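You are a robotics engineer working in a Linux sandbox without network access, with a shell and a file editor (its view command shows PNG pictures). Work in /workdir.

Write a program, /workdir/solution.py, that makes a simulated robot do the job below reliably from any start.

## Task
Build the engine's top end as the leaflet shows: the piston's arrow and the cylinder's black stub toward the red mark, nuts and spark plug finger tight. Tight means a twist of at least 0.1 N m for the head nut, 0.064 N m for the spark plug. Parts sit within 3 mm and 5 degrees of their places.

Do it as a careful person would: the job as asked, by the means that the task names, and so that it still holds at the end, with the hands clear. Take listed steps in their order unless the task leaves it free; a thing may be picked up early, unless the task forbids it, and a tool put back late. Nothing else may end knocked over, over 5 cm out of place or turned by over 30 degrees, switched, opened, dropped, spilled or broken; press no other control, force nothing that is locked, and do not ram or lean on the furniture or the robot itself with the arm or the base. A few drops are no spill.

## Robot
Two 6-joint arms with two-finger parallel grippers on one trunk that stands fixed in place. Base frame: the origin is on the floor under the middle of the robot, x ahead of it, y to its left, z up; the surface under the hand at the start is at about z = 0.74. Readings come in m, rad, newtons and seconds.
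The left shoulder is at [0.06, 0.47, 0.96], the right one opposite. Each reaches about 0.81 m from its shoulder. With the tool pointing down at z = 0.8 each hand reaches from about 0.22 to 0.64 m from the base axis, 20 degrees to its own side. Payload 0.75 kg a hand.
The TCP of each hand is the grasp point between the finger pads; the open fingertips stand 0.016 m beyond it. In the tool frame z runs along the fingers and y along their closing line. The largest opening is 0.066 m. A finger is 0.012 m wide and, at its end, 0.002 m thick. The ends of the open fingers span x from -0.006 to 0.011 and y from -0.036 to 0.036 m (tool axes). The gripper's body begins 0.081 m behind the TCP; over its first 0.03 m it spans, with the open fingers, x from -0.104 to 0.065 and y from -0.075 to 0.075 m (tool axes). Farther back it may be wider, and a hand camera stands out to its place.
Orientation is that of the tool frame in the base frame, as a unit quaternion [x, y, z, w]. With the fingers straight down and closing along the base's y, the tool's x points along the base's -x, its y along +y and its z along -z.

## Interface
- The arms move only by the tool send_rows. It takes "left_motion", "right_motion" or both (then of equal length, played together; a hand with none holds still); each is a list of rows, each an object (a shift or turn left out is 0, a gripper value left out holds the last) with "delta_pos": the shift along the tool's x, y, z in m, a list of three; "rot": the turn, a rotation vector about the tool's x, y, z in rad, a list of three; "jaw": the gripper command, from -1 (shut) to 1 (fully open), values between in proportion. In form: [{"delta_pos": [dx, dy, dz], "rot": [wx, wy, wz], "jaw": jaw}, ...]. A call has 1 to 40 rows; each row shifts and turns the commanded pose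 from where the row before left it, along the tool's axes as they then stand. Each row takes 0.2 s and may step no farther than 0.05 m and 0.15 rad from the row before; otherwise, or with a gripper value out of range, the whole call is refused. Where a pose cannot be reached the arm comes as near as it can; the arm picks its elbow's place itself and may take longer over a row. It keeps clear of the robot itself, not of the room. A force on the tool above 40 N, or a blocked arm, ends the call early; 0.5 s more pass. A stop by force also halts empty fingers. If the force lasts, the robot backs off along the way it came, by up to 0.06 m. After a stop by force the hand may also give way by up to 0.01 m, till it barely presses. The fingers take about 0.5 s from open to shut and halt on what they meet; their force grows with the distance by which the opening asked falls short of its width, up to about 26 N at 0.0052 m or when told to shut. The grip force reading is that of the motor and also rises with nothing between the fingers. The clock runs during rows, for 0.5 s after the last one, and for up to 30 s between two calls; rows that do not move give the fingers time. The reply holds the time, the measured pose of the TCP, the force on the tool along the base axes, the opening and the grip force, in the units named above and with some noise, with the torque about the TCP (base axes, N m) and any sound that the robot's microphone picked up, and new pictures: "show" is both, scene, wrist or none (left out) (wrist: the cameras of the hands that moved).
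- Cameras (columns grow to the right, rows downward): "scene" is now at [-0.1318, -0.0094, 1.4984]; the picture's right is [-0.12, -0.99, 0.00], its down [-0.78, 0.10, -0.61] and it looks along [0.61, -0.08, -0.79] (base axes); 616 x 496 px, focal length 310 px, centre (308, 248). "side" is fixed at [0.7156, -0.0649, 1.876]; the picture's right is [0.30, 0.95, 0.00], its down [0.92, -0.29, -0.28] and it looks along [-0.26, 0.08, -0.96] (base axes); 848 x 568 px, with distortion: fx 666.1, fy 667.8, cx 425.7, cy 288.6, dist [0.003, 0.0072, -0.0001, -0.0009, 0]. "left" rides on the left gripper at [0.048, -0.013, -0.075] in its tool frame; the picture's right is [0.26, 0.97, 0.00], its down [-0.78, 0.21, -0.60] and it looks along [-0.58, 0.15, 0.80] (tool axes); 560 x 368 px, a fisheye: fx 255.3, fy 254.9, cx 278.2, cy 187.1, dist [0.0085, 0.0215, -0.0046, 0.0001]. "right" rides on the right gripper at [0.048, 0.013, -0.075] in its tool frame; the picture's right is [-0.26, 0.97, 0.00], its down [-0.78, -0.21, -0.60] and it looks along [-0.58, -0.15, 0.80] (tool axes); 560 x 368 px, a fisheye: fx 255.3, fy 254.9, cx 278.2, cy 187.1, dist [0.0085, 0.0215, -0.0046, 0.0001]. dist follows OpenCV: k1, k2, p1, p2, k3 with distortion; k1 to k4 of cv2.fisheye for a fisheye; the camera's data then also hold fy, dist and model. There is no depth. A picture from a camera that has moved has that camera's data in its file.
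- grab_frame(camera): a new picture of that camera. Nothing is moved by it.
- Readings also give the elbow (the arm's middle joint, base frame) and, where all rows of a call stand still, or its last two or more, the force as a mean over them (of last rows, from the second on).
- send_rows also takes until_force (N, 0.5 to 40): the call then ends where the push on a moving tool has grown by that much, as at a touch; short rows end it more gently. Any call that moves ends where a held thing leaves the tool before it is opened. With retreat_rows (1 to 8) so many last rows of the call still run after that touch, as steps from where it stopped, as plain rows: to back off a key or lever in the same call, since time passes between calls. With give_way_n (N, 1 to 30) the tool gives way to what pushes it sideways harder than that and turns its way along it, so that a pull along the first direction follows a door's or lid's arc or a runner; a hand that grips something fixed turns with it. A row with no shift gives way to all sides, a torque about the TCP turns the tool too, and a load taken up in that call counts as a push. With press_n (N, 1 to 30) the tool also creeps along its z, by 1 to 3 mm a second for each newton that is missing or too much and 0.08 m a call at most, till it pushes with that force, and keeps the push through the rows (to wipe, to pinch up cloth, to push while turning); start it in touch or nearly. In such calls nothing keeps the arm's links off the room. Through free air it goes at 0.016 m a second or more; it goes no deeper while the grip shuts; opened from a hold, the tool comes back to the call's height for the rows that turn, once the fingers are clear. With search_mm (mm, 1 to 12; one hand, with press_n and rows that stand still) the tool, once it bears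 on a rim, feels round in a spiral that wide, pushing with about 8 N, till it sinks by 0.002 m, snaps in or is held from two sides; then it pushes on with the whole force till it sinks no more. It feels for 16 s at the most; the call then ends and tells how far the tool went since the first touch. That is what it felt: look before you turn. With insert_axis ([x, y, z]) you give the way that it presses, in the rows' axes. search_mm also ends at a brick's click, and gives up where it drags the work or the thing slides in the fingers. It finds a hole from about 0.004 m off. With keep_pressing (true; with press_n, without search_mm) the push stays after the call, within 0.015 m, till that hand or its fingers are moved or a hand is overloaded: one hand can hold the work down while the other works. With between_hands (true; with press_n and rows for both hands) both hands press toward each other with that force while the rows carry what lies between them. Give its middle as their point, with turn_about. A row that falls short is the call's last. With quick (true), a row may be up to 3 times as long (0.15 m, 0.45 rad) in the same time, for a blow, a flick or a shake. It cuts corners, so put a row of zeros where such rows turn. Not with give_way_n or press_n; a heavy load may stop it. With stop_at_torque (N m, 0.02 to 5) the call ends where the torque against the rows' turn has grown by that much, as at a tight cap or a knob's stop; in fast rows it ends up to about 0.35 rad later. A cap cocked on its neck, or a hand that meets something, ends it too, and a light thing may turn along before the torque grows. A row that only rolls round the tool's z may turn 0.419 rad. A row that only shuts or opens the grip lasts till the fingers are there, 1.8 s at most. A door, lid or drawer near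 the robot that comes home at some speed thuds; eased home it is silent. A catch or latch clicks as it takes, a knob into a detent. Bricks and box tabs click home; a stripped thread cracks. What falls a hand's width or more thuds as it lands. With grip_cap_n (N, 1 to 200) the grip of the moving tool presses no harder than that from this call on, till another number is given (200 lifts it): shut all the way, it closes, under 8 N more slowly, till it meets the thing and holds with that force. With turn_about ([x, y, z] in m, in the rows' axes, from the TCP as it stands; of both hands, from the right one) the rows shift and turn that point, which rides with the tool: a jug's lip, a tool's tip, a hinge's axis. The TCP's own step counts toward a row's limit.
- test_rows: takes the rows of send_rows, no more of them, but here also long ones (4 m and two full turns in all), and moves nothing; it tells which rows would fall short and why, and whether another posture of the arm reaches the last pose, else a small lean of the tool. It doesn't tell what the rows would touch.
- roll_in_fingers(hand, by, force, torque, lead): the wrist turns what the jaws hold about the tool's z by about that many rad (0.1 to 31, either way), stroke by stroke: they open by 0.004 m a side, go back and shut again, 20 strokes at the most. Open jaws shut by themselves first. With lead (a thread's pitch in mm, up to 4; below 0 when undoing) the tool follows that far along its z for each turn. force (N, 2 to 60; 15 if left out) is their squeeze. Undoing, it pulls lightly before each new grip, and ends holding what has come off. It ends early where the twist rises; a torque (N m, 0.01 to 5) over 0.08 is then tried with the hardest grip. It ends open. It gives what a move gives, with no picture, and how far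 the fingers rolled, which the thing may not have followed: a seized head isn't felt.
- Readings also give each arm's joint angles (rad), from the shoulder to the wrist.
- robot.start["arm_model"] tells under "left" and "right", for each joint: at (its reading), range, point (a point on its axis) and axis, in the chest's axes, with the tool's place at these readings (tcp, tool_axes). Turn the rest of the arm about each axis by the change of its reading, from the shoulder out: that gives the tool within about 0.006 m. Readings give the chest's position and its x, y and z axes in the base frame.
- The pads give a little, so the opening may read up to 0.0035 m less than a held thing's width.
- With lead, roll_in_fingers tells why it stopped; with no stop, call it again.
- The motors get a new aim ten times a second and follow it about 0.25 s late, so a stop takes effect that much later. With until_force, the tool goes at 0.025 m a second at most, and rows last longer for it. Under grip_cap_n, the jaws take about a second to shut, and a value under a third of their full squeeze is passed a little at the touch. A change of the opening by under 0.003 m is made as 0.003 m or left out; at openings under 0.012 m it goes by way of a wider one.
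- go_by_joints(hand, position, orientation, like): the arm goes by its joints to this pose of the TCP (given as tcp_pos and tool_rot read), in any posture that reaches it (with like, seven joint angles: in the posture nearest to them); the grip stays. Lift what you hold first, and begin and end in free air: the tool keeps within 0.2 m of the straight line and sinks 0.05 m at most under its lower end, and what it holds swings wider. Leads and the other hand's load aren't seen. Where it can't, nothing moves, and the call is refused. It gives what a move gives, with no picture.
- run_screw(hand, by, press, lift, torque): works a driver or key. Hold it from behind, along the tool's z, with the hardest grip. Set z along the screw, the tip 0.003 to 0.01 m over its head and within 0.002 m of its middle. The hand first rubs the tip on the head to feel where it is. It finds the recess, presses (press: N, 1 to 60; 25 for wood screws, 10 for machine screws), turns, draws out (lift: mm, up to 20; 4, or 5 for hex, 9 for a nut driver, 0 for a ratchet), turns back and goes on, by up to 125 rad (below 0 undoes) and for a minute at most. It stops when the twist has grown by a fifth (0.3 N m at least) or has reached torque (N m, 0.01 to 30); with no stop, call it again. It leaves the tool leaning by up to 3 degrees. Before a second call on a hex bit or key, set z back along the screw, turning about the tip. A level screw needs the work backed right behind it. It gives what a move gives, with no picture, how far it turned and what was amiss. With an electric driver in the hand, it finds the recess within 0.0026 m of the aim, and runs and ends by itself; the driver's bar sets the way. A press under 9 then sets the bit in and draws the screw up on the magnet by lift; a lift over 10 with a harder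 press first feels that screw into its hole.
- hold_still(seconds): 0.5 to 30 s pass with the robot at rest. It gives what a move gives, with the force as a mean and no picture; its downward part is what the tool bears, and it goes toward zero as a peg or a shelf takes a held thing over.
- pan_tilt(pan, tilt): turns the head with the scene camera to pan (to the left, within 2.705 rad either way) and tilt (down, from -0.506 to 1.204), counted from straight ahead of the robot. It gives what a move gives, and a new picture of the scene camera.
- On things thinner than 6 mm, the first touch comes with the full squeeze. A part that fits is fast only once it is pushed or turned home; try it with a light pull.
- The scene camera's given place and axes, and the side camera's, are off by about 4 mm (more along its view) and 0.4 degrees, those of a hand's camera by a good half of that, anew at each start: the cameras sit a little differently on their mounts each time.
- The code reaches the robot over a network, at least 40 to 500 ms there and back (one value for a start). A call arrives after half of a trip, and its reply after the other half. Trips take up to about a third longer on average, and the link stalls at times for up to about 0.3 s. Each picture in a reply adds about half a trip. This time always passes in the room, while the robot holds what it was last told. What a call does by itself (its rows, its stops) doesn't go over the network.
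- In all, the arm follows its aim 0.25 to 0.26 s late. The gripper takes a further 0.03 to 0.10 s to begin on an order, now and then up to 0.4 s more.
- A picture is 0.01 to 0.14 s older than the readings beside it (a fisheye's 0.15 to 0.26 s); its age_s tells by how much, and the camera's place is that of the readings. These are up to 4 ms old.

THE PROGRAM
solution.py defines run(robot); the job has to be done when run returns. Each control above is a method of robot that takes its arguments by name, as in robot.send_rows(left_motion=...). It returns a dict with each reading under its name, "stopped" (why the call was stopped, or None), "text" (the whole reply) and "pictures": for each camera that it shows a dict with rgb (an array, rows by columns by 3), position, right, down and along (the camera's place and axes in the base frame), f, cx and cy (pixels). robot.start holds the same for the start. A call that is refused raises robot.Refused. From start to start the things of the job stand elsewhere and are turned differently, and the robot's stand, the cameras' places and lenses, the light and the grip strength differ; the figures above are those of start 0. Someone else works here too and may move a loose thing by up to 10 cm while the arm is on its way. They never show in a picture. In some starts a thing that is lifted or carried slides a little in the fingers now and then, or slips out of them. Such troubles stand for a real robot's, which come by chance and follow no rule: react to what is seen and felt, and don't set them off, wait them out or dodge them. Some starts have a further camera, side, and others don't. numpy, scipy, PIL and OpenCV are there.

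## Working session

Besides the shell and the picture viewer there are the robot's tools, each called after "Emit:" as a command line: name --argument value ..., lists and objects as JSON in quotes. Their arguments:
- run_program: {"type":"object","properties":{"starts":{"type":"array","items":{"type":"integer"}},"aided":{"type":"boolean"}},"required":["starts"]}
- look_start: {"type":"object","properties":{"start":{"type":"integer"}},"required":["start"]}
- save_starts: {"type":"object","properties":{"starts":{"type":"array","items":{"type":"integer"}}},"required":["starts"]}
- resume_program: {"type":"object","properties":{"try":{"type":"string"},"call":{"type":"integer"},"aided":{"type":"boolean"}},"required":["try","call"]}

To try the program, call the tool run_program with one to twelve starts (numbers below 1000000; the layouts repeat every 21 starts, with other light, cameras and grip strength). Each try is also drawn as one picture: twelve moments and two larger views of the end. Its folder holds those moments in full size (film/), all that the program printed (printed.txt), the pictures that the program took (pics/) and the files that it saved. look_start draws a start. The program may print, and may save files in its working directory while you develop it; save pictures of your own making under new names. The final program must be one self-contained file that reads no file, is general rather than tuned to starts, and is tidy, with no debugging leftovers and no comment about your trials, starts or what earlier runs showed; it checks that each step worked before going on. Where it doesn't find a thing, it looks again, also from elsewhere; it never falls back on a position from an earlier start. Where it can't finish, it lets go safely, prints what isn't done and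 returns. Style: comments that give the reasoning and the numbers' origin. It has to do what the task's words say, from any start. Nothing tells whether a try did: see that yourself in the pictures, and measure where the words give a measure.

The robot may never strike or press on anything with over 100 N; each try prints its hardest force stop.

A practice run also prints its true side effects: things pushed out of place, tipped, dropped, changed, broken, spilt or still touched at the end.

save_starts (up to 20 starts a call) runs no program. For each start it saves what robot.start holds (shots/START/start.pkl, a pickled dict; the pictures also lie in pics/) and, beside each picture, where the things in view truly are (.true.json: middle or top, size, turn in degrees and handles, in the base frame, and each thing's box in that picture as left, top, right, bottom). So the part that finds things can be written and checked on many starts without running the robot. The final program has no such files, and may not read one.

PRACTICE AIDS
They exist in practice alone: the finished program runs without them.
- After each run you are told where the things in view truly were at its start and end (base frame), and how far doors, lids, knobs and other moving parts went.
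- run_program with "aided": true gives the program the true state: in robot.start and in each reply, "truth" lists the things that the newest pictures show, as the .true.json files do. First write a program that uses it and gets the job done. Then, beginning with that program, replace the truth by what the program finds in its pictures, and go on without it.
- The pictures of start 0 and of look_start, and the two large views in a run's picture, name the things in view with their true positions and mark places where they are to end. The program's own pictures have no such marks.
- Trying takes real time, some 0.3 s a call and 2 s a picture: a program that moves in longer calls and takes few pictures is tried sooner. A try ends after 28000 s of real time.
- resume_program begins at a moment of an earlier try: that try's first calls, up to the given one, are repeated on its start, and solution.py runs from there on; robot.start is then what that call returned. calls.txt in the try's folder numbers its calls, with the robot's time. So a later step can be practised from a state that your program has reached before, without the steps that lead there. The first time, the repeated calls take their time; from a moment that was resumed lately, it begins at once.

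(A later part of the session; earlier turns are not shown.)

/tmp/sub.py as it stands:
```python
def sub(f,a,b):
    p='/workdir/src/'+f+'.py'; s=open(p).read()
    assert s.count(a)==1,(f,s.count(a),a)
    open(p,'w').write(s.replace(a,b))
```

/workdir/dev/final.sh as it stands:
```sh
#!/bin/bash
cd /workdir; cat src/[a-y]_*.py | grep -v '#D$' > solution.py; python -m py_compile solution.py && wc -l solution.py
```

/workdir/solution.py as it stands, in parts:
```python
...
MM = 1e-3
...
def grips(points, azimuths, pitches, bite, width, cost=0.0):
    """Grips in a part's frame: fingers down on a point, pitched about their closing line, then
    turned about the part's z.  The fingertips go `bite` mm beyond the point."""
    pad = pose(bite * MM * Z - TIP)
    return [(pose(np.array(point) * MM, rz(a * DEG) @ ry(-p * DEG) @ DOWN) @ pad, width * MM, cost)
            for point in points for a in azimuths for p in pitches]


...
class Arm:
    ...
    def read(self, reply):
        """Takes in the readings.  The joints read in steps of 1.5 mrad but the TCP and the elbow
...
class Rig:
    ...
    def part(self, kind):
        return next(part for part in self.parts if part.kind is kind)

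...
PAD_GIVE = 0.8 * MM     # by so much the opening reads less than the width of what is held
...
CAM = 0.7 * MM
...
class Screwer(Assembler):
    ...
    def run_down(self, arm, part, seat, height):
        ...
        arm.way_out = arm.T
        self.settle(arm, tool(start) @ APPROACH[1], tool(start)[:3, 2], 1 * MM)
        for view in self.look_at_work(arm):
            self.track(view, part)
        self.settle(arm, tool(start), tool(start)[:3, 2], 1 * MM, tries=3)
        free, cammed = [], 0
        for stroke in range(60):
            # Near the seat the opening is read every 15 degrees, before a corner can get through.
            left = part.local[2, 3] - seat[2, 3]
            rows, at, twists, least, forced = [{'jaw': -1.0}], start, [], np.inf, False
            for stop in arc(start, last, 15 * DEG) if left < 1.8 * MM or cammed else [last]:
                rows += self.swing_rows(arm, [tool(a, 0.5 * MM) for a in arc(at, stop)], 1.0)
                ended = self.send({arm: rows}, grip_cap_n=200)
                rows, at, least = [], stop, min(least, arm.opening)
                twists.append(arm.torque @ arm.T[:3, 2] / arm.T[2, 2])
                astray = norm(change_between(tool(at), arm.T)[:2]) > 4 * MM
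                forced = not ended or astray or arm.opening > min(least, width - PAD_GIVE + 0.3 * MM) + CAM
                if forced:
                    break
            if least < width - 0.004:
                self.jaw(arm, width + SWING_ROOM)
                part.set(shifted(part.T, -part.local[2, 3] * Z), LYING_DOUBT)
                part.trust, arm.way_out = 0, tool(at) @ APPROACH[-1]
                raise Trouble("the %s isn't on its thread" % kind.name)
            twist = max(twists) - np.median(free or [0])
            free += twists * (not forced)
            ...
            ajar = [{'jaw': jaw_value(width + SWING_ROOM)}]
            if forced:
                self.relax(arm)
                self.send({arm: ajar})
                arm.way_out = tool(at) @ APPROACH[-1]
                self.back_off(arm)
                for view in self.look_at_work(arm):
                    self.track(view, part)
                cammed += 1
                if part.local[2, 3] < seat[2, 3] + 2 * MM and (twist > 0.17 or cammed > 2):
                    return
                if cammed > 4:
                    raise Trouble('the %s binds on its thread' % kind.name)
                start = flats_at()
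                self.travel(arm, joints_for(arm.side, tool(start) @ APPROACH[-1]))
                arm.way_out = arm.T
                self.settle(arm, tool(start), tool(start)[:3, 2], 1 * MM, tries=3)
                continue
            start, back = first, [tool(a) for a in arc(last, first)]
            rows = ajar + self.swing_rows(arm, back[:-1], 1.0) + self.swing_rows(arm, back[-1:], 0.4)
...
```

```bash
cd /workdir; python - <<'EOF'
exec(open('/tmp/sub.py').read())
sub('p_job','''                forced = not ended or astray or arm.opening > min(least, width - PAD_GIVE + 0.3 * MM) + CAM
''','''                spread = arm.opening > min(least, width - PAD_GIVE + 0.3 * MM) + CAM
                forced = spread or astray or not ended
''')
sub('p_job','''                cammed += 1
''','''                left = part.local[2, 3] - seat[2, 3]
                cammed += spread or left < 2 * MM
''')
sub('p_job','''                if part.local[2, 3] < seat[2, 3] + 2 * MM and (twist > 0.17 or cammed > 2):
                    return
''','''                # Friction blurs the twist by up to 0.07 N m, so where it reads less than 0.1 beyond
                # that, the part has to withstand three grips.  A crossed thread binds 6 mm higher.
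                if (left < 2 * MM and twist > (0.17 if spread else 0.35)) or (left < 3.5 * MM and cammed > 2):
                    return
''')
EOF
dev/final.sh; grep -n ".\{111,\}" solution.py; cp solution.py /tmp/final_v1.py; OMP_NUM_THREADS=1 python -c "import solution"; sed -n '/def run_down/,/never gets tight/p' solution.py | sed -n 28,80p
```

```text
2700 solution.py
        self.settle(arm, tool(start), tool(start)[:3, 2], 1 * MM, tries=3)
        free, cammed = [], 0
        for stroke in range(60):
            # Near the seat the opening is read every 15 degrees, before a corner can get through.
            left = part.local[2, 3] - seat[2, 3]
            rows, at, twists, least, forced = [{'jaw': -1.0}], start, [], np.inf, False
            for stop in arc(start, last, 15 * DEG) if left < 1.8 * MM or cammed else [last]:
                rows += self.swing_rows(arm, [tool(a, 0.5 * MM) for a in arc(at, stop)], 1.0)
                ended = self.send({arm: rows}, grip_cap_n=200)
                rows, at, least = [], stop, min(least, arm.opening)
                twists.append(arm.torque @ arm.T[:3, 2] / arm.T[2, 2])
                astray = norm(change_between(tool(at), arm.T)[:2]) > 4 * MM
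                spread = arm.opening > min(least, width - PAD_GIVE + 0.3 * MM) + CAM
                forced = spread or astray or not ended
                if forced:
                    break
            if least < width - 0.004:
                self.jaw(arm, width + SWING_ROOM)
                part.set(shifted(part.T, -part.local[2, 3] * Z), LYING_DOUBT)
                part.trust, arm.way_out = 0, tool(at) @ APPROACH[-1]
                raise Trouble("the %s isn't on its thread" % kind.name)
            twist = max(twists) - np.median(free or [0])
            free += twists * (not forced)
            down = 0 if forced else (start - at) / (2 * np.pi) * PITCH
            part.local = pose(np.r_[seat[:2, 3], max(part.local[2, 3] - down, seat[2, 3] - 0.5 * MM)], rz(at))
            part.loosen(doubt(np.array([0.02, 0.02, 0.2 + forced]), np.array([0.1, 0.1, 2 + 10 * forced])))
            ajar = [{'jaw': jaw_value(width + SWING_ROOM)}]
            if forced:
                self.relax(arm)
                self.send({arm: ajar})
                arm.way_out = tool(at) @ APPROACH[-1]
                self.back_off(arm)
                for view in self.look_at_work(arm):
                    self.track(view, part)
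                left = part.local[2, 3] - seat[2, 3]
                cammed += spread or left < 2 * MM
                # Friction blurs the twist by up to 0.07 N m, so where it reads less than 0.1 beyond
                # that, the part has to withstand three grips.  A crossed thread binds 6 mm higher.
                if (left < 2 * MM and twist > (0.17 if spread else 0.35)) or (left < 3.5 * MM and cammed > 2):
                    return
                if cammed > 4:
                    raise Trouble('the %s binds on its thread' % kind.name)
                start = flats_at()
                self.travel(arm, joints_for(arm.side, tool(start) @ APPROACH[-1]))
                arm.way_out = arm.T
                self.settle(arm, tool(start), tool(start)[:3, 2], 1 * MM, tries=3)
                continue
            start, back = first, [tool(a) for a in arc(last, first)]
            rows = ajar + self.swing_rows(arm, back[:-1], 1.0) + self.swing_rows(arm, back[-1:], 0.4)
            self.send({arm: rows + [{}]})
            arm.aim = arm.aim - 0.5 * (arm.meant - arm.true_q)
            if stroke % 4 == 0:
                for view in self.look_at_work(arm):
```

Emit:
run_program --starts '[1000,1001,1002,1003,1004,1005,1006,1007,1008,1009,1010,1011]' --aided false

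```text
start 1000: the program ran to its end; ended at 2603 s after 919 calls; force stops 0; side effects: none; picture: runs/029_start1000/film.png
truly, at the start (base frame, m): piston middle [0.537, 0.071, 0.757], turned 78.0 degrees; wrist pin middle [0.405, 0.183, 0.766], turned -95.0 degrees; green base gasket middle [0.412, 0.303, 0.763], turned -95.0 degrees; finned cylinder middle [0.318, 0.032, 0.767], turned 98.0 degrees; copper head gasket middle [0.468, -0.221, 0.763], turned -80.0 degrees; cylinder head middle [0.31, -0.155, 0.751], turned 102.0 degrees; head nut middle [0.369, -0.267, 0.748], turned -37.0 degrees; head nut middle [0.374, -0.166, 0.748], turned 30.0 degrees; head nut middle [0.465, -0.419, 0.748], turned 0.0 degrees; head nut middle [0.287, -0.466, 0.748], turned 121.0 degrees; spark plug middle [0.592, -0.402, 0.748], turned -66.0 degrees; head parts board middle [0.532, -0.27, 0.753], turned -80.0 degrees; piston parts board middle [0.462, 0.238, 0.752], turned -95.0 degrees
truly, at the end (base frame, m): piston middle [0.463, -0.045, 0.866], turned -90.0 degrees; wrist pin middle [0.464, -0.045, 0.865], turned -90.0 degrees; green base gasket middle [0.463, -0.045, 0.833], turned 89.0 degrees; finned cylinder middle [0.463, -0.05, 0.86], turned -91.0 degrees; copper head gasket middle [0.463, -0.045, 0.888], turned -90.0 degrees; cylinder head middle [0.463, -0.044, 0.9], turned -90.0 degrees; head nut middle [0.442, -0.019, 0.912], turned -117.0 degrees; head nut middle [0.483, -0.071, 0.912], turned 176.0 degrees; head nut middle [0.483, -0.019, 0.912], turned 49.0 degrees; head nut middle [0.442, -0.071, 0.912], turned 122.0 degrees; spark plug middle [0.463, -0.044, 0.93], turned 180.0 degrees; piston parts board middle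 [0.462, 0.238, 0.752], turned -95.0 degrees; head parts board middle [0.532, -0.27, 0.753], turned -80.0 degrees
done: finding the parts
done: the base gasket
done: the piston
done: the wrist pin
done: the cylinder
done: the head gasket
done: the head
done: head nut 1
done: head nut 2
done: head nut 3
done: head nut 4
done: the spark plug

start 1001: the program ran to its end; ended at 3100 s after 935 calls; force stops 0; side effects: none; picture: runs/029_start1001/film.png
truly, at the start (base frame, m): piston middle [0.466, 0.087, 0.767], turned 84.0 degrees; wrist pin middle [0.379, 0.123, 0.766], turned -84.0 degrees; green base gasket middle [0.363, 0.242, 0.763], turned -84.0 degrees; finned cylinder middle [0.315, -0.02, 0.767], turned -106.0 degrees; copper head gasket middle [0.367, -0.342, 0.763], turned -75.0 degrees; cylinder head middle [0.521, -0.316, 0.761], turned -128.0 degrees; head nut middle [0.308, -0.131, 0.748], turned 76.0 degrees; head nut middle [0.365, -0.42, 0.758], turned 176.0 degrees; head nut middle [0.322, -0.194, 0.748], turned 76.0 degrees; head nut middle [0.413, -0.527, 0.748], turned 18.0 degrees; spark plug middle [0.349, -0.12, 0.748], turned 88.0 degrees; piston parts board middle [0.424, 0.188, 0.752], turned -84.0 degrees; head parts board middle [0.436, -0.386, 0.753], turned -75.0 degrees
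truly, at the end (base frame, m): piston middle [0.464, -0.094, 0.866], turned -90.0 degrees; wrist pin middle [0.465, -0.095, 0.865], turned -91.0 degrees; green base gasket middle [0.464, -0.094, 0.833], turned 90.0 degrees; finned cylinder middle [0.464, -0.099, 0.86], turned -90.0 degrees; copper head gasket middle [0.463, -0.096, 0.888], turned 90.0 degrees; cylinder head middle [0.463, -0.096, 0.9], turned -90.0 degrees; head nut middle [0.442, -0.069, 0.912], turned -115.0 degrees; head nut middle [0.442, -0.121, 0.912], turned 130.0 degrees; head nut middle [0.483, -0.121, 0.912], turned -4.0 degrees; head nut middle [0.483, -0.069, 0.912], turned 168.0 degrees; spark plug middle [0.463, -0.096, 0.93], turned -61.0 degrees; head parts board middle [0.436, -0.386, 0.753], turned -75.0 degrees; piston parts board middle [0.424, 0.188, 0.752], turned -84.0 degrees; folded blue t-shirt middle [0.48, 0.754, 0.769], turned -89.0 degrees; folded blue t-shirt middle [0.488, 0.745, 0.749], turned -91.0 degrees
done: finding the parts
done: the base gasket
trouble: no clear way for the right arm
trouble: no clear way for the right arm
trouble: no clear way for the right arm
done: the piston
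done: the wrist pin
done: the cylinder
done: the head gasket
done: the head
done: head nut 1
done: head nut 2
done: head nut 3
done: head nut 4
done: the spark plug

start 1002: the program ran to its end; ended at 949 s after 382 calls; force stops 4, the hardest at 40 N; side effects: none; picture: runs/029_start1002/film.png
truly, at the start (base frame, m): piston middle [0.398, -0.124, 0.765], turned -2.0 degrees; wrist pin middle [0.487, 0.119, 0.766], turned -93.0 degrees; green base gasket middle [0.491, 0.239, 0.763], turned -93.0 degrees; finned cylinder middle [0.323, 0.124, 0.767], turned 128.0 degrees; copper head gasket middle [0.386, -0.26, 0.763], turned -94.0 degrees; cylinder head middle [0.396, -0.356, 0.761], turned -90.0 degrees; head nut middle [0.464, -0.423, 0.758], turned 176.0 degrees; head nut middle [0.598, -0.351, 0.748], turned 22.0 degrees; head nut middle [0.456, -0.476, 0.748], turned -75.0 degrees; head nut middle [0.6, -0.244, 0.748], turned -148.0 degrees; spark plug middle [0.342, -0.519, 0.748], turned 135.0 degrees; head parts board middle [0.437, -0.324, 0.753], turned -94.0 degrees; folded blue t-shirt middle [0.48, 0.754, 0.769], turned -89.0 degrees; folded blue t-shirt middle [0.488, 0.745, 0.749], turned -91.0 degrees; piston parts board middle [0.542, 0.175, 0.752], turned -93.0 degrees
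truly, at the end (base frame, m): piston middle [0.398, -0.124, 0.765], turned -2.0 degrees; wrist pin middle [0.487, 0.119, 0.766], turned -93.0 degrees; green base gasket middle [0.464, -0.092, 0.902], turned -87.0 degrees; finned cylinder middle [0.323, 0.124, 0.767], turned 128.0 degrees; copper head gasket middle [0.386, -0.26, 0.763], turned -94.0 degrees; cylinder head middle [0.396, -0.356, 0.761], turned -90.0 degrees; head nut middle [0.464, -0.423, 0.758], turned 176.0 degrees; head nut middle [0.598, -0.351, 0.748], turned 22.0 degrees; head nut middle [0.456, -0.476, 0.748], turned -75.0 degrees; head nut middle [0.6, -0.244, 0.748], turned -148.0 degrees; spark plug middle [0.342, -0.519, 0.748], turned 135.0 degrees; head parts board middle [0.437, -0.324, 0.753], turned -94.0 degrees; piston parts board middle [0.542, 0.175, 0.752], turned -93.0 degrees; folded blue t-shirt middle [0.48, 0.754, 0.769], turned -89.0 degrees; folded blue t-shirt middle [0.488, 0.745, 0.749], turned -91.0 degrees
done: finding the parts
trouble: the base gasket has slipped out
trouble: the base gasket has slipped out
trouble: the base gasket has slipped out
trouble: the base gasket has slipped out
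trouble: the base gasket has slipped out
trouble: the base gasket has slipped out
not done: the base gasket, the piston, the wrist pin, the cylinder, the head gasket, the head, head nut 1, head nut 2, head nut 3, head nut 4, the spark plug

start 1003: the program ran to its end; ended at 2394 s after 877 calls; force stops 0; side effects: none; picture: runs/029_start1003/film.png
truly, at the start (base frame, m): piston middle [0.6, -0.043, 0.757], turned 131.0 degrees; wrist pin middle [0.434, 0.106, 0.766], turned -98.0 degrees; green base gasket middle [0.448, 0.226, 0.763], turned -98.0 degrees; finned cylinder middle [0.344, 0.11, 0.772], turned -152.0 degrees; copper head gasket middle [0.389, -0.335, 0.763], turned -90.0 degrees; cylinder head middle [0.354, -0.575, 0.751], turned -14.0 degrees; head nut middle [0.461, -0.315, 0.758], turned 123.0 degrees; head nut middle [0.538, -0.391, 0.758], turned -128.0 degrees; head nut middle [0.485, -0.537, 0.748], turned -28.0 degrees; head nut middle [0.477, -0.257, 0.747], turned 9.0 degrees; spark plug middle [0.331, -0.219, 0.748], turned -10.0 degrees; piston parts board middle [0.494, 0.158, 0.752], turned -98.0 degrees; head parts board middle [0.444, -0.395, 0.753], turned -90.0 degrees
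truly, at the end (base frame, m): piston middle [0.463, -0.145, 0.866], turned -89.0 degrees; wrist pin middle [0.464, -0.145, 0.865], turned -91.0 degrees; green base gasket middle [0.463, -0.145, 0.833], turned -90.0 degrees; finned cylinder middle [0.464, -0.15, 0.86], turned -90.0 degrees; copper head gasket middle [0.464, -0.146, 0.888], turned 90.0 degrees; cylinder head middle [0.463, -0.146, 0.9], turned -91.0 degrees; head nut middle [0.483, -0.171, 0.912], turned 159.0 degrees; head nut middle [0.442, -0.171, 0.912], turned -157.0 degrees; head nut middle [0.442, -0.119, 0.912], turned -33.0 degrees; head nut middle [0.483, -0.119, 0.912], turned 84.0 degrees; spark plug middle [0.463, -0.146, 0.93], turned -160.0 degrees; head parts board middle [0.444, -0.395, 0.753], turned -90.0 degrees; folded blue t-shirt middle [0.48, 0.704, 0.769], turned -89.0 degrees; folded blue t-shirt middle [0.488, 0.695, 0.749], turned -91.0 degrees; piston parts board middle [0.494, 0.158, 0.752], turned -98.0 degrees
done: finding the parts
trouble: the base gasket has slipped out
done: the base gasket
done: the piston
done: the wrist pin
done: the cylinder
done: the head gasket
done: the head
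done: head nut 1
done: head nut 2
done: head nut 3
done: head nut 4
done: the spark plug

start 1004: the program ran to its end; ended at 3763 s after 1282 calls; force stops 0; side effects: none; picture: runs/029_start1004/film.png
truly, at the start (base frame, m): piston middle [0.427, -0.085, 0.757], turned 19.0 degrees; wrist pin middle [0.491, 0.146, 0.766], turned -85.0 degrees; green base gasket middle [0.479, 0.265, 0.763], turned -85.0 degrees; finned cylinder middle [0.692, 0.206, 0.767], turned 90.0 degrees; copper head gasket middle [0.579, -0.229, 0.763], turned -92.0 degrees; cylinder head middle [0.76, -0.252, 0.758], turned -117.0 degrees; head nut middle [0.466, -0.227, 0.748], turned -114.0 degrees; head nut middle [0.516, -0.12, 0.756], turned -93.0 degrees; head nut middle [0.403, -0.35, 0.748], turned 13.0 degrees; head nut middle [0.385, -0.142, 0.748], turned -104.0 degrees; spark plug middle [0.689, -0.26, 0.758], turned 55.0 degrees; piston parts board middle [0.538, 0.21, 0.752], turned -85.0 degrees
truly, at the end (base frame, m): piston middle [0.563, -0.045, 0.866], turned -91.0 degrees; wrist pin middle [0.565, -0.045, 0.865], turned -91.0 degrees; green base gasket middle [0.563, -0.045, 0.833], turned 89.0 degrees; finned cylinder middle [0.563, -0.05, 0.86], turned -91.0 degrees; copper head gasket middle [0.563, -0.045, 0.888], turned -91.0 degrees; cylinder head middle [0.563, -0.045, 0.9], turned -91.0 degrees; head nut middle [0.542, -0.071, 0.912], turned -134.0 degrees; head nut middle [0.583, -0.019, 0.912], turned -101.0 degrees; head nut middle [0.583, -0.071, 0.912], turned 143.0 degrees; head nut middle [0.542, -0.019, 0.912], turned -159.0 degrees; spark plug middle [0.563, -0.045, 0.93], turned -110.0 degrees; piston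 parts board middle [0.538, 0.21, 0.752], turned -85.0 degrees; head parts board middle [0.633, -0.291, 0.753], turned -92.0 degrees
done: finding the parts
trouble: the base gasket has slipped out
done: the base gasket
done: the piston
done: the wrist pin
trouble: the cylinder has slipped out
done: the cylinder
trouble: the head gasket has slipped out
done: the head gasket
trouble: the head isn't where it was
trouble: the head isn't where it was
done: the head
done: head nut 1
done: head nut 2
done: head nut 3
done: head nut 4
done: the spark plug

start 1005: the program ran to its end; ended at 784 s after 310 calls; force stops 0; side effects: te gasket is still touched; picture: runs/029_start1005/film.png
truly, at the start (base frame, m): piston middle [0.324, 0.043, 0.757], turned -50.0 degrees; wrist pin middle [0.364, 0.185, 0.766], turned -102.0 degrees; green base gasket middle [0.385, 0.303, 0.763], turned -102.0 degrees; finned cylinder middle [0.497, 0.25, 0.777], turned -155.0 degrees; copper head gasket middle [0.488, -0.269, 0.763], turned -92.0 degrees; cylinder head middle [0.585, -0.085, 0.751], turned -82.0 degrees; head nut middle [0.591, -0.299, 0.758], turned 57.0 degrees; head nut middle [0.488, -0.176, 0.748], turned -124.0 degrees; head nut middle [0.334, -0.511, 0.748], turned -27.0 degrees; head nut middle [0.638, -0.358, 0.758], turned 60.0 degrees; spark plug middle [0.588, -0.234, 0.758], turned 172.0 degrees; piston parts board middle [0.427, 0.233, 0.752], turned -102.0 degrees
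truly, at the end (base frame, m): piston middle [0.324, 0.043, 0.757], turned -50.0 degrees; wrist pin middle [0.364, 0.185, 0.766], turned -102.0 degrees; green base gasket middle [0.366, -0.427, 1.006], turned 3.0 degrees; finned cylinder middle [0.497, 0.25, 0.777], turned -155.0 degrees; copper head gasket middle [0.488, -0.269, 0.763], turned -92.0 degrees; cylinder head middle [0.585, -0.085, 0.751], turned -82.0 degrees; head nut middle [0.591, -0.299, 0.758], turned 57.0 degrees; head nut middle [0.488, -0.176, 0.748], turned -124.0 degrees; head nut middle [0.334, -0.511, 0.748], turned -27.0 degrees; head nut middle [0.638, -0.358, 0.758], turned 60.0 degrees; spark plug middle [0.588, -0.234, 0.758], turned 172.0 degrees; piston parts board middle [0.427, 0.233, 0.752], turned -102.0 degrees; head parts board middle [0.54, -0.331, 0.753], turned -92.0 degrees
done: finding the parts
trouble: the base gasket sticks on its way in
trouble: the base gasket sticks on its way in
trouble: the base gasket sticks on its way in
trouble: the base gasket sticks on its way in
trouble: the base gasket sticks on its way in
trouble: the base gasket sticks on its way in
not done: the base gasket, the piston, the wrist pin, the cylinder, the head gasket, the head, head nut 1, head nut 2, head nut 3, head nut 4, the spark plug

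start 1006: the program ran to its end; ended at 2636 s after 910 calls; force stops 0; side effects: none; picture: runs/029_start1006/film.png
truly, at the start (base frame, m): piston middle [0.448, 0.084, 0.757], turned -95.0 degrees; wrist pin middle [0.468, 0.165, 0.766], turned -79.0 degrees; green base gasket middle [0.443, 0.283, 0.763], turned -79.0 degrees; finned cylinder middle [0.303, 0.193, 0.767], turned 94.0 degrees; copper head gasket middle [0.532, -0.242, 0.763], turned -104.0 degrees; cylinder head middle [0.671, -0.214, 0.76], turned -5.0 degrees; head nut middle [0.633, -0.371, 0.758], turned 135.0 degrees; head nut middle [0.665, -0.327, 0.758], turned 149.0 degrees; head nut middle [0.408, -0.262, 0.748], turned -31.0 degrees; head nut middle [0.609, -0.3, 0.758], turned -114.0 degrees; spark plug middle [0.288, -0.288, 0.748], turned -162.0 degrees; head parts board middle [0.571, -0.314, 0.753], turned -104.0 degrees; piston parts board middle [0.508, 0.234, 0.752], turned -79.0 degrees
truly, at the end (base frame, m): piston middle [0.464, -0.045, 0.866], turned -90.0 degrees; wrist pin middle [0.465, -0.045, 0.865], turned -92.0 degrees; green base gasket middle [0.464, -0.045, 0.833], turned -91.0 degrees; finned cylinder middle [0.463, -0.05, 0.86], turned -91.0 degrees; copper head gasket middle [0.462, -0.046, 0.888], turned -90.0 degrees; cylinder head middle [0.463, -0.045, 0.9], turned 89.0 degrees; head nut middle [0.442, -0.071, 0.912], turned 163.0 degrees; head nut middle [0.483, -0.019, 0.912], turned -155.0 degrees; head nut middle [0.483, -0.071, 0.912], turned 109.0 degrees; head nut middle [0.442, -0.019, 0.912], turned -3.0 degrees; spark plug middle [0.463, -0.045, 0.93], turned -60.0 degrees; head parts board middle [0.571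, -0.314, 0.753], turned -104.0 degrees; piston parts board middle [0.508, 0.234, 0.752], turned -79.0 degrees
done: finding the parts
done: the base gasket
done: the piston
done: the wrist pin
done: the cylinder
done: the head gasket
done: the head
done: head nut 1
done: head nut 2
done: head nut 3
done: head nut 4
done: the spark plug

start 1007: the program ran to its end; ended at 2922 s after 983 calls; force stops 0; side effects: none; picture: runs/029_start1007/film.png
truly, at the start (base frame, m): piston middle [0.622, -0.167, 0.757], turned 131.0 degrees; wrist pin middle [0.505, 0.143, 0.766], turned -90.0 degrees; green base gasket middle [0.502, 0.263, 0.763], turned -90.0 degrees; finned cylinder middle [0.663, 0.305, 0.776], turned -104.0 degrees; copper head gasket middle [0.474, -0.263, 0.763], turned -90.0 degrees; cylinder head middle [0.351, -0.465, 0.751], turned 158.0 degrees; head nut middle [0.392, -0.262, 0.748], turned 140.0 degrees; head nut middle [0.473, -0.137, 0.756], turned -47.0 degrees; head nut middle [0.467, -0.348, 0.758], turned 20.0 degrees; head nut middle [0.528, -0.03, 0.756], turned 169.0 degrees; spark plug middle [0.524, -0.452, 0.748], turned 104.0 degrees; head parts board middle [0.529, -0.323, 0.753], turned -90.0 degrees; piston parts board middle [0.557, 0.203, 0.752], turned -90.0 degrees
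truly, at the end (base frame, m): piston middle [0.513, -0.095, 0.866], turned -91.0 degrees; wrist pin middle [0.514, -0.095, 0.865], turned 88.0 degrees; green base gasket middle [0.513, -0.095, 0.833], turned -91.0 degrees; finned cylinder middle [0.513, -0.1, 0.86], turned -92.0 degrees; copper head gasket middle [0.513, -0.095, 0.888], turned -90.0 degrees; cylinder head middle [0.513, -0.095, 0.9], turned 89.0 degrees; head nut middle [0.533, -0.121, 0.912], turned -70.0 degrees; head nut middle [0.492, -0.121, 0.912], turned -138.0 degrees; head nut middle [0.492, -0.069, 0.912], turned -3.0 degrees; head nut middle [0.533, -0.069, 0.912], turned -135.0 degrees; spark plug middle [0.513, -0.095, 0.93], turned -80.0 degrees; head parts board middle [0.529, -0.323, 0.753], turned -90.0 degrees; piston parts board middle [0.556, 0.207, 0.752], turned -91.0 degrees; folded blue t-shirt middle [0.53, 0.754, 0.769], turned -89.0 degrees
done: finding the parts
done: the base gasket
done: the piston
done: the wrist pin
done: the cylinder
done: the head gasket
done: the head
done: head nut 1
done: head nut 2
done: head nut 3
done: head nut 4
done: the spark plug

start 1008: the program ran to its end; ended at 2997 s after 1050 calls; force stops 0; side effects: none; picture: runs/029_start1008/film.png
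truly, at the start (base frame, m): piston middle [0.623, 0.086, 0.757], turned 2.0 degrees; wrist pin middle [0.37, 0.187, 0.766], turned -89.0 degrees; green base gasket middle [0.365, 0.307, 0.763], turned -89.0 degrees; finned cylinder middle [0.565, 0.273, 0.772], turned -53.0 degrees; copper head gasket middle [0.481, -0.289, 0.763], turned -67.0 degrees; cylinder head middle [0.56, -0.207, 0.761], turned -33.0 degrees; head nut middle [0.322, -0.069, 0.748], turned 29.0 degrees; head nut middle [0.682, -0.305, 0.748], turned -70.0 degrees; head nut middle [0.417, 0.0, 0.756], turned 157.0 degrees; head nut middle [0.474, -0.446, 0.748], turned -158.0 degrees; spark plug middle [0.291, -0.333, 0.748], turned -49.0 degrees; head parts board middle [0.555, -0.322, 0.753], turned -67.0 degrees; piston parts board middle [0.421, 0.248, 0.752], turned -89.0 degrees
truly, at the end (base frame, m): piston middle [0.463, -0.045, 0.866], turned -91.0 degrees; wrist pin middle [0.465, -0.045, 0.865], turned 89.0 degrees; green base gasket middle [0.464, -0.045, 0.833], turned 90.0 degrees; finned cylinder middle [0.463, -0.05, 0.86], turned -90.0 degrees; copper head gasket middle [0.462, -0.045, 0.888], turned 90.0 degrees; cylinder head middle [0.463, -0.045, 0.9], turned 90.0 degrees; head nut middle [0.483, -0.071, 0.912], turned -4.0 degrees; head nut middle [0.483, -0.019, 0.912], turned -9.0 degrees; head nut middle [0.442, -0.019, 0.912], turned -116.0 degrees; head nut middle [0.442, -0.071, 0.912], turned -167.0 degrees; spark plug middle [0.463, -0.045, 0.93], turned -59.0 degrees; piston parts board middle [0.421, 0.248, 0.752], turned -89.0 degrees; head parts board middle [0.555, -0.322, 0.753], turned -67.0 degrees
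done: finding the parts
done: the base gasket
done: the piston
done: the wrist pin
done: the cylinder
done: the head gasket
done: the head
done: head nut 1
done: head nut 2
done: head nut 3
done: head nut 4
done: the spark plug

start 1009: the program ran to its end; ended at 2965 s after 991 calls; force stops 0; side effects: none; picture: runs/029_start1009/film.png
truly, at the start (base frame, m): piston middle [0.375, -0.056, 0.761], turned -133.0 degrees; wrist pin middle [0.362, 0.216, 0.766], turned -113.0 degrees; green base gasket middle [0.406, 0.327, 0.763], turned -113.0 degrees; finned cylinder middle [0.55, 0.245, 0.777], turned -28.0 degrees; copper head gasket middle [0.382, -0.246, 0.763], turned -91.0 degrees; cylinder head middle [0.654, -0.357, 0.751], turned 68.0 degrees; head nut middle [0.305, -0.447, 0.748], turned -94.0 degrees; head nut middle [0.283, -0.272, 0.748], turned 51.0 degrees; head nut middle [0.315, -0.116, 0.748], turned 32.0 degrees; head nut middle [0.337, -0.493, 0.748], turned 68.0 degrees; spark plug middle [0.436, -0.148, 0.752], turned 119.0 degrees; head parts board middle [0.436, -0.306, 0.753], turned -91.0 degrees; piston parts board middle [0.434, 0.251, 0.752], turned -113.0 degrees
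truly, at the end (base frame, m): piston middle [0.463, -0.045, 0.866], turned -90.0 degrees; wrist pin middle [0.464, -0.045, 0.865], turned 90.0 degrees; green base gasket middle [0.463, -0.045, 0.833], turned -90.0 degrees; finned cylinder middle [0.463, -0.051, 0.86], turned -90.0 degrees; copper head gasket middle [0.463, -0.046, 0.888], turned 90.0 degrees; cylinder head middle [0.463, -0.044, 0.9], turned 90.0 degrees; head nut middle [0.483, -0.019, 0.912], turned -156.0 degrees; head nut middle [0.442, -0.019, 0.912], turned -5.0 degrees; head nut middle [0.483, -0.071, 0.912], turned 1.0 degrees; head nut middle [0.442, -0.071, 0.912], turned 53.0 degrees; spark plug middle [0.463, -0.044, 0.93], turned 119.0 degrees; head parts board middle [0.436, -0.306, 0.753], turned -91.0 degrees; piston parts board middle [0.434, 0.251, 0.752], turned -113.0 degrees
done: finding the parts
done: the base gasket
done: the piston
done: the wrist pin
trouble: the cylinder is the wrong way round
done: the cylinder
done: the head gasket
done: the head
done: head nut 1
done: head nut 2
done: head nut 3
done: head nut 4
done: the spark plug

start 1010: the program ran to its end; ended at 4238 s after 1353 calls; force stops 8, the hardest at 40 N; side effects: none; picture: runs/029_start1010/film.png
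truly, at the start (base frame, m): piston middle [0.428, 0.025, 0.757], turned -112.0 degrees; wrist pin middle [0.469, 0.16, 0.766], turned -102.0 degrees; green base gasket middle [0.49, 0.278, 0.763], turned -102.0 degrees; finned cylinder middle [0.468, 0.108, 0.777], turned -12.0 degrees; copper head gasket middle [0.569, -0.244, 0.763], turned -87.0 degrees; cylinder head middle [0.7, -0.278, 0.761], turned 141.0 degrees; head nut middle [0.402, -0.046, 0.748], turned 133.0 degrees; head nut middle [0.393, -0.11, 0.748], turned 85.0 degrees; head nut middle [0.486, -0.312, 0.748], turned 67.0 degrees; head nut middle [0.637, -0.364, 0.758], turned 143.0 degrees; spark plug middle [0.465, -0.077, 0.748], turned -44.0 degrees; piston parts board middle [0.532, 0.208, 0.752], turned -102.0 degrees
truly, at the end (base frame, m): piston middle [0.563, -0.045, 0.866], turned -90.0 degrees; wrist pin middle [0.564, -0.045, 0.865], turned -91.0 degrees; green base gasket middle [0.562, -0.045, 0.833], turned -90.0 degrees; finned cylinder middle [0.562, -0.05, 0.86], turned -90.0 degrees; copper head gasket middle [0.563, -0.045, 0.888], turned -91.0 degrees; cylinder head middle [0.563, -0.045, 0.9], turned 89.0 degrees; head nut middle [0.543, -0.071, 0.912], turned 85.0 degrees; head nut middle [0.543, -0.019, 0.912], turned 28.0 degrees; head nut middle [0.584, -0.071, 0.912], turned 30.0 degrees; head nut middle [0.584, -0.019, 0.912], turned 140.0 degrees; spark plug middle [0.563, -0.045, 0.93], turned 121.0 degrees; piston parts board middle [0.532, 0.208, 0.752], turned -102.0 degrees; head parts board middle [0.627, -0.301, 0.753], turned -87.0 degrees
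done: finding the parts
done: the base gasket
done: the piston
done: the wrist pin
trouble: the cylinder is the wrong way round
done: the cylinder
done: the head gasket
done: the head
done: head nut 1
done: head nut 2
done: head nut 3
done: head nut 4
done: the spark plug

start 1011: the program ran to its end; ended at 2975 s after 1013 calls; force stops 0; side effects: none; picture: runs/029_start1011/film.png
truly, at the start (base frame, m): piston middle [0.422, -0.132, 0.757], turned 60.0 degrees; wrist pin middle [0.424, 0.131, 0.766], turned -105.0 degrees; green base gasket middle [0.453, 0.247, 0.763], turned -105.0 degrees; finned cylinder middle [0.543, 0.143, 0.777], turned 56.0 degrees; copper head gasket middle [0.423, -0.291, 0.763], turned -89.0 degrees; cylinder head middle [0.52, -0.255, 0.761], turned 143.0 degrees; head nut middle [0.328, -0.315, 0.748], turned -118.0 degrees; head nut middle [0.659, -0.224, 0.748], turned 166.0 degrees; head nut middle [0.366, -0.023, 0.748], turned 20.0 degrees; head nut middle [0.534, -0.375, 0.758], turned 19.0 degrees; spark plug middle [0.483, -0.36, 0.758], turned -163.0 degrees; piston parts board middle [0.49, 0.175, 0.752], turned -105.0 degrees
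truly, at the end (base frame, m): piston middle [0.513, -0.095, 0.866], turned -89.0 degrees; wrist pin middle [0.515, -0.095, 0.865], turned -89.0 degrees; green base gasket middle [0.513, -0.095, 0.833], turned -91.0 degrees; finned cylinder middle [0.513, -0.1, 0.86], turned -91.0 degrees; copper head gasket middle [0.513, -0.095, 0.888], turned 89.0 degrees; cylinder head middle [0.513, -0.095, 0.9], turned -90.0 degrees; head nut middle [0.492, -0.069, 0.912], turned 51.0 degrees; head nut middle [0.533, -0.069, 0.912], turned -163.0 degrees; head nut middle [0.492, -0.121, 0.912], turned 106.0 degrees; head nut middle [0.533, -0.121, 0.912], turned 172.0 degrees; spark plug middle [0.513, -0.095, 0.93], turned -85.0 degrees; head parts board middle [0.479, -0.351, 0.753], turned -89.0 degrees; piston parts board middle [0.49, 0.175, 0.752], turned -105.0 degrees; folded blue t-shirt middle [0.53, 0.754, 0.769], turned -89.0 degrees
done: finding the parts
done: the base gasket
done: the piston
done: the wrist pin
done: the cylinder
done: the head gasket
done: the head
done: head nut 1
done: head nut 2
done: head nut 3
done: head nut 4
done: the spark plug
```

```bash
cd /workdir; ls runs/029_start1005/pics | grep png | tr '\n' ' ' | cut -c1-1500; echo; ls runs/029_start1002/pics | grep png | tr '\n' ' '| cut -c1-1800; cat dev/sheet.py | head -30
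```

```text
000_left.png 000_right.png 000_scene.png 000_side.png 004_scene.png 007_left.png 009_left.png 012_left.png 016_left.png 020_right.png 023_right.png 026_right.png 029_right.png 033_right.png 036_right.png 039_right.png 042_right.png 044_right.png 047_right.png 050_right.png 054_left.png 056_left.png 059_left.png 061_left.png 065_right.png 068_right.png 071_right.png 073_right.png 077_left.png 079_left.png 084_left.png 088_left.png 096_left.png 099_left.png 104_right.png 106_right.png 115_right.png 120_left.png 120_right.png 124_left.png 124_right.png 126_left.png 126_right.png 134_left.png 134_right.png 136_left.png 136_right.png 140_left.png 140_right.png 143_left.png 143_right.png 147_left.png 147_right.png 150_left.png 150_right.png 154_right.png 158_left.png 158_right.png 165_left.png 165_right.png 168_left.png 168_right.png 170_left.png 170_right.png 177_left.png 177_right.png 180_left.png 180_right.png 183_left.png 183_right.png 186_left.png 186_right.png 190_left.png 190_right.png 193_left.png 193_right.png 196_right.png 201_left.png 201_right.png 209_left.png 209_right.png 211_left.png 211_right.png 219_left.png 219_right.png 221_left.png 221_right.png 224_left.png 224_right.png 227_left.png 227_right.png 231_left.png 231_right.png 234_left.png 234_right.png 237_right.png 242_left.png 242_right.png 247_left.png 247_right.png 249_left.png 249_right.png 258_left.png 258_right.png 260_left.png 260_right.png 263_left.png 263_right.png 266_left.png 266_right.png 270_left.pn

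000_left.png 000_right.png 000_scene.png 000_side.png 003_scene.png 006_left.png 008_left.png 012_left.png 014_left.png 019_right.png 021_right.png 024_right.png 028_right.png 032_right.png 035_right.png 038_right.png 041_right.png 045_left.png 048_left.png 051_left.png 055_right.png 058_right.png 062_left.png 064_left.png 070_left.png 075_left.png 082_left.png 085_left.png 090_right.png 095_right.png 108_right.png 113_left.png 113_right.png 119_left.png 119_right.png 122_left.png 122_right.png 131_right.png 134_right.png 136_right.png 139_right.png 141_right.png 143_right.png 146_right.png 150_right.png 154_right.png 165_right.png 167_right.png 170_right.png 172_right.png 174_right.png 176_right.png 179_right.png 181_right.png 185_right.png 188_right.png 190_right.png 192_right.png 195_left.png 198_left.png 200_left.png 202_left.png 205_right.png 208_right.png 210_right.png 212_right.png 214_right.png 217_left.png 220_left.png 223_right.png 225_right.png 227_right.png 229_right.png 232_right.png 234_right.png 236_right.png 238_right.png 240_right.png 242_right.png 245_right.png 247_right.png 250_left.png 252_left.png 254_left.png 256_left.png 260_right.png 262_right.png 264_right.png 266_right.png 268_right.png 271_left.png 274_left.png 276_left.png 279_right.png 281_right.png 283_right.png 285_right.png 288_right.png 290_right.png 294_right.png 298_right.png 308_right.png 310_right.png 312_right.png 314_right.png 317_right.png 319_right.png 322_left.png 324_left.png 327_right.png 329_right.png 331_right.png 334_right.png 336_right.png 339_left.png 341_left.png 343_left.png 345_left.png 348_right.png 351_right.png 353_right.png 355_right.png 357_right.png 359_right.png 361_right.png 363_right.png 365_right.png 367_right.png 370_right.png 372_right.png 376_right.png 378
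"""sheet.py RUN name... [-w what -r radius -s scale]: crops round the true place of a thing, from the stored pictures"""
import sys,pickle,cv2,numpy as np,argparse
sys.path.insert(0,'/workdir')
ap=argparse.ArgumentParser(); ap.add_argument('run'); ap.add_argument('names',nargs='+'); ap.add_argument('-p',type=float,nargs=3); ap.add_argument('-r',type=int,default=60); ap.add_argument('-s',type=float,default=2.5); ap.add_argument('-c',type=int,default=4); ap.add_argument('-g',type=float,default=1)
a=ap.parse_args()
import glob
exec(''.join(open(f).read() for f in sorted(glob.glob('/workdir/src/[a-c]_*.py'))))
d=pickle.load(open('/workdir/runs/%s/dev.pkl'%a.run,'rb'))
cams={f['pic']:f['cam'] for f in d['fits']}
tiles=[]
for n in a.names:
    for name in [k for k in d['pics'] if k.startswith('%03d'%int(n.split('_')[0])+'_') and k.endswith(n.split('_')[1] if '_' in n else '')]:
        p=dict(d['pics'][name]); p['rgb']=cv2.imdecode(p['rgb'],1); v=View(p); v.T=cams[name]
        im=p['rgb']
        if a.p:
            u,w=np.rint(v.project(np.array(a.p))).astype(int); im=cv2.copyMakeBorder(im,400,400,400,400,0)[w+400-a.r:w+400+a.r,u+400-a.r:u+400+a.r]
        im=cv2.resize(np.clip(im*a.g,0,255).astype(np.uint8),None,fx=a.s,fy=a.s,interpolation=cv2.INTER_CUBIC)
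        cv2.putText(im,name,(3,14),0,0.5,(255,255,0),1); tiles.append(im)
while len(tiles)%min(a.c,len(tiles)): tiles.append(tiles[0]*0)
c=min(a.c,len(tiles)); cv2.imwrite('/workdir/view/a.png',np.vstack([np.hstack(tiles[i:i+c]) for i in range(0,len(tiles),c)])[...,::-1])
```

View /workdir/runs/029_start1005/film.png

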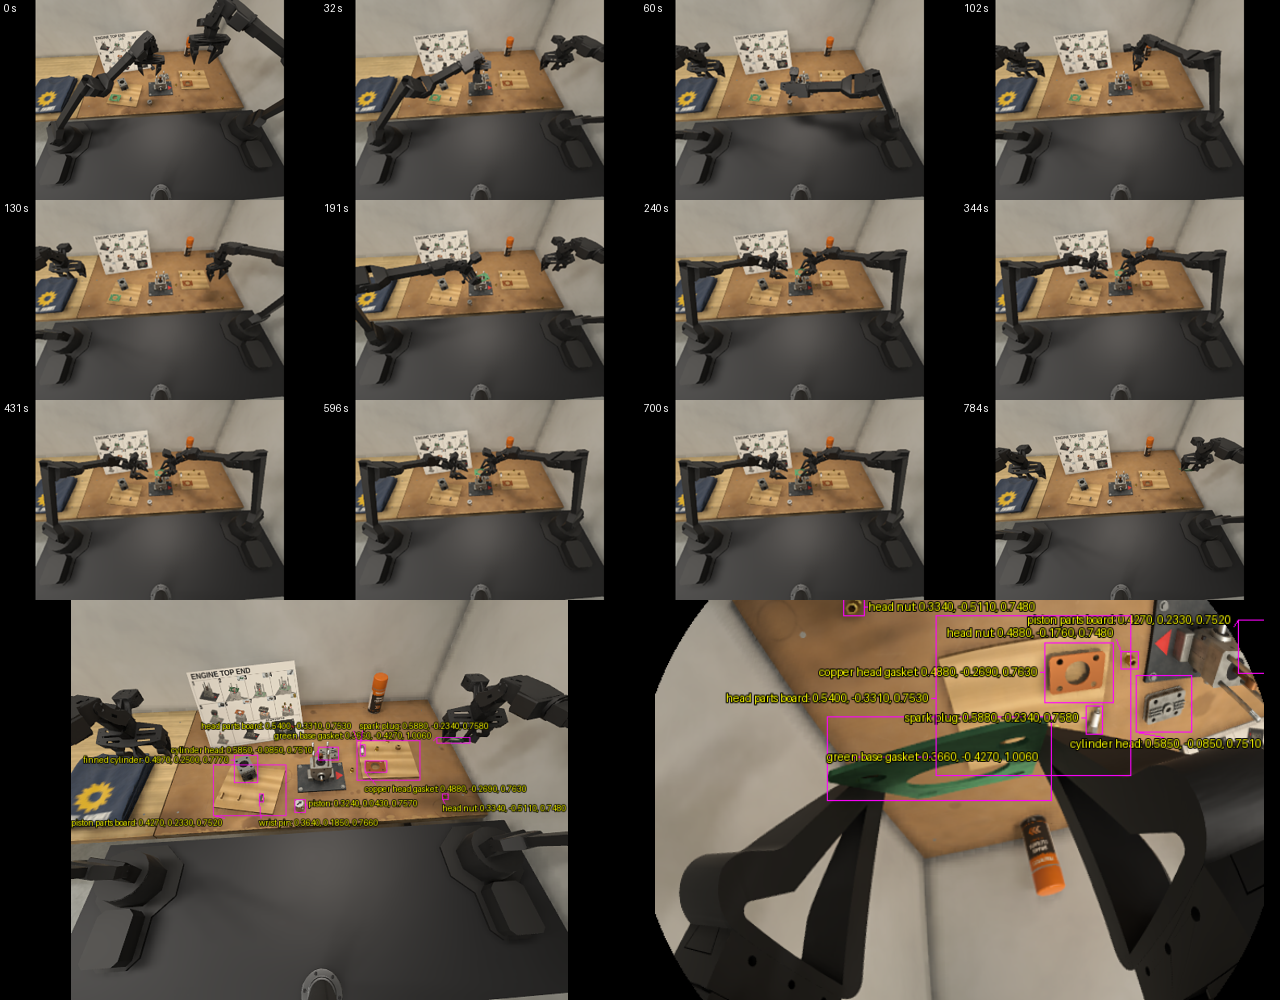

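```bash
cd /workdir; ls; wc -l src/*; cat runs/029_start1005/printed.txt; cat runs/029_start1002/printed.txt
```

```text
__pycache__
dev
pics
runs
shots
solution.py
src
start0
view
   136 src/a_geom.py
   122 src/b_shape.py
   241 src/c_view.py
   239 src/d_parts.py
    74 src/e_arm.py
    91 src/f_belief.py
   154 src/g_motion.py
   302 src/h_rig.py
   148 src/j_spot.py
   348 src/k_find.py
   349 src/m_handle.py
   533 src/p_job.py
  2737 total
done: finding the parts
trouble: the base gasket sticks on its way in
trouble: the base gasket sticks on its way in
trouble: the base gasket sticks on its way in
trouble: the base gasket sticks on its way in
trouble: the base gasket sticks on its way in
trouble: the base gasket sticks on its way in
not done: the base gasket, the piston, the wrist pin, the cylinder, the head gasket, the head, head nut 1, head nut 2, head nut 3, head nut 4, the spark plug
done: finding the parts
trouble: the base gasket has slipped out
trouble: the base gasket has slipped out
trouble: the base gasket has slipped out
trouble: the base gasket has slipped out
trouble: the base gasket has slipped out
trouble: the base gasket has slipped out
not done: the base gasket, the piston, the wrist pin, the cylinder, the head gasket, the head, head nut 1, head nut 2, head nut 3, head nut 4, the spark plug
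```

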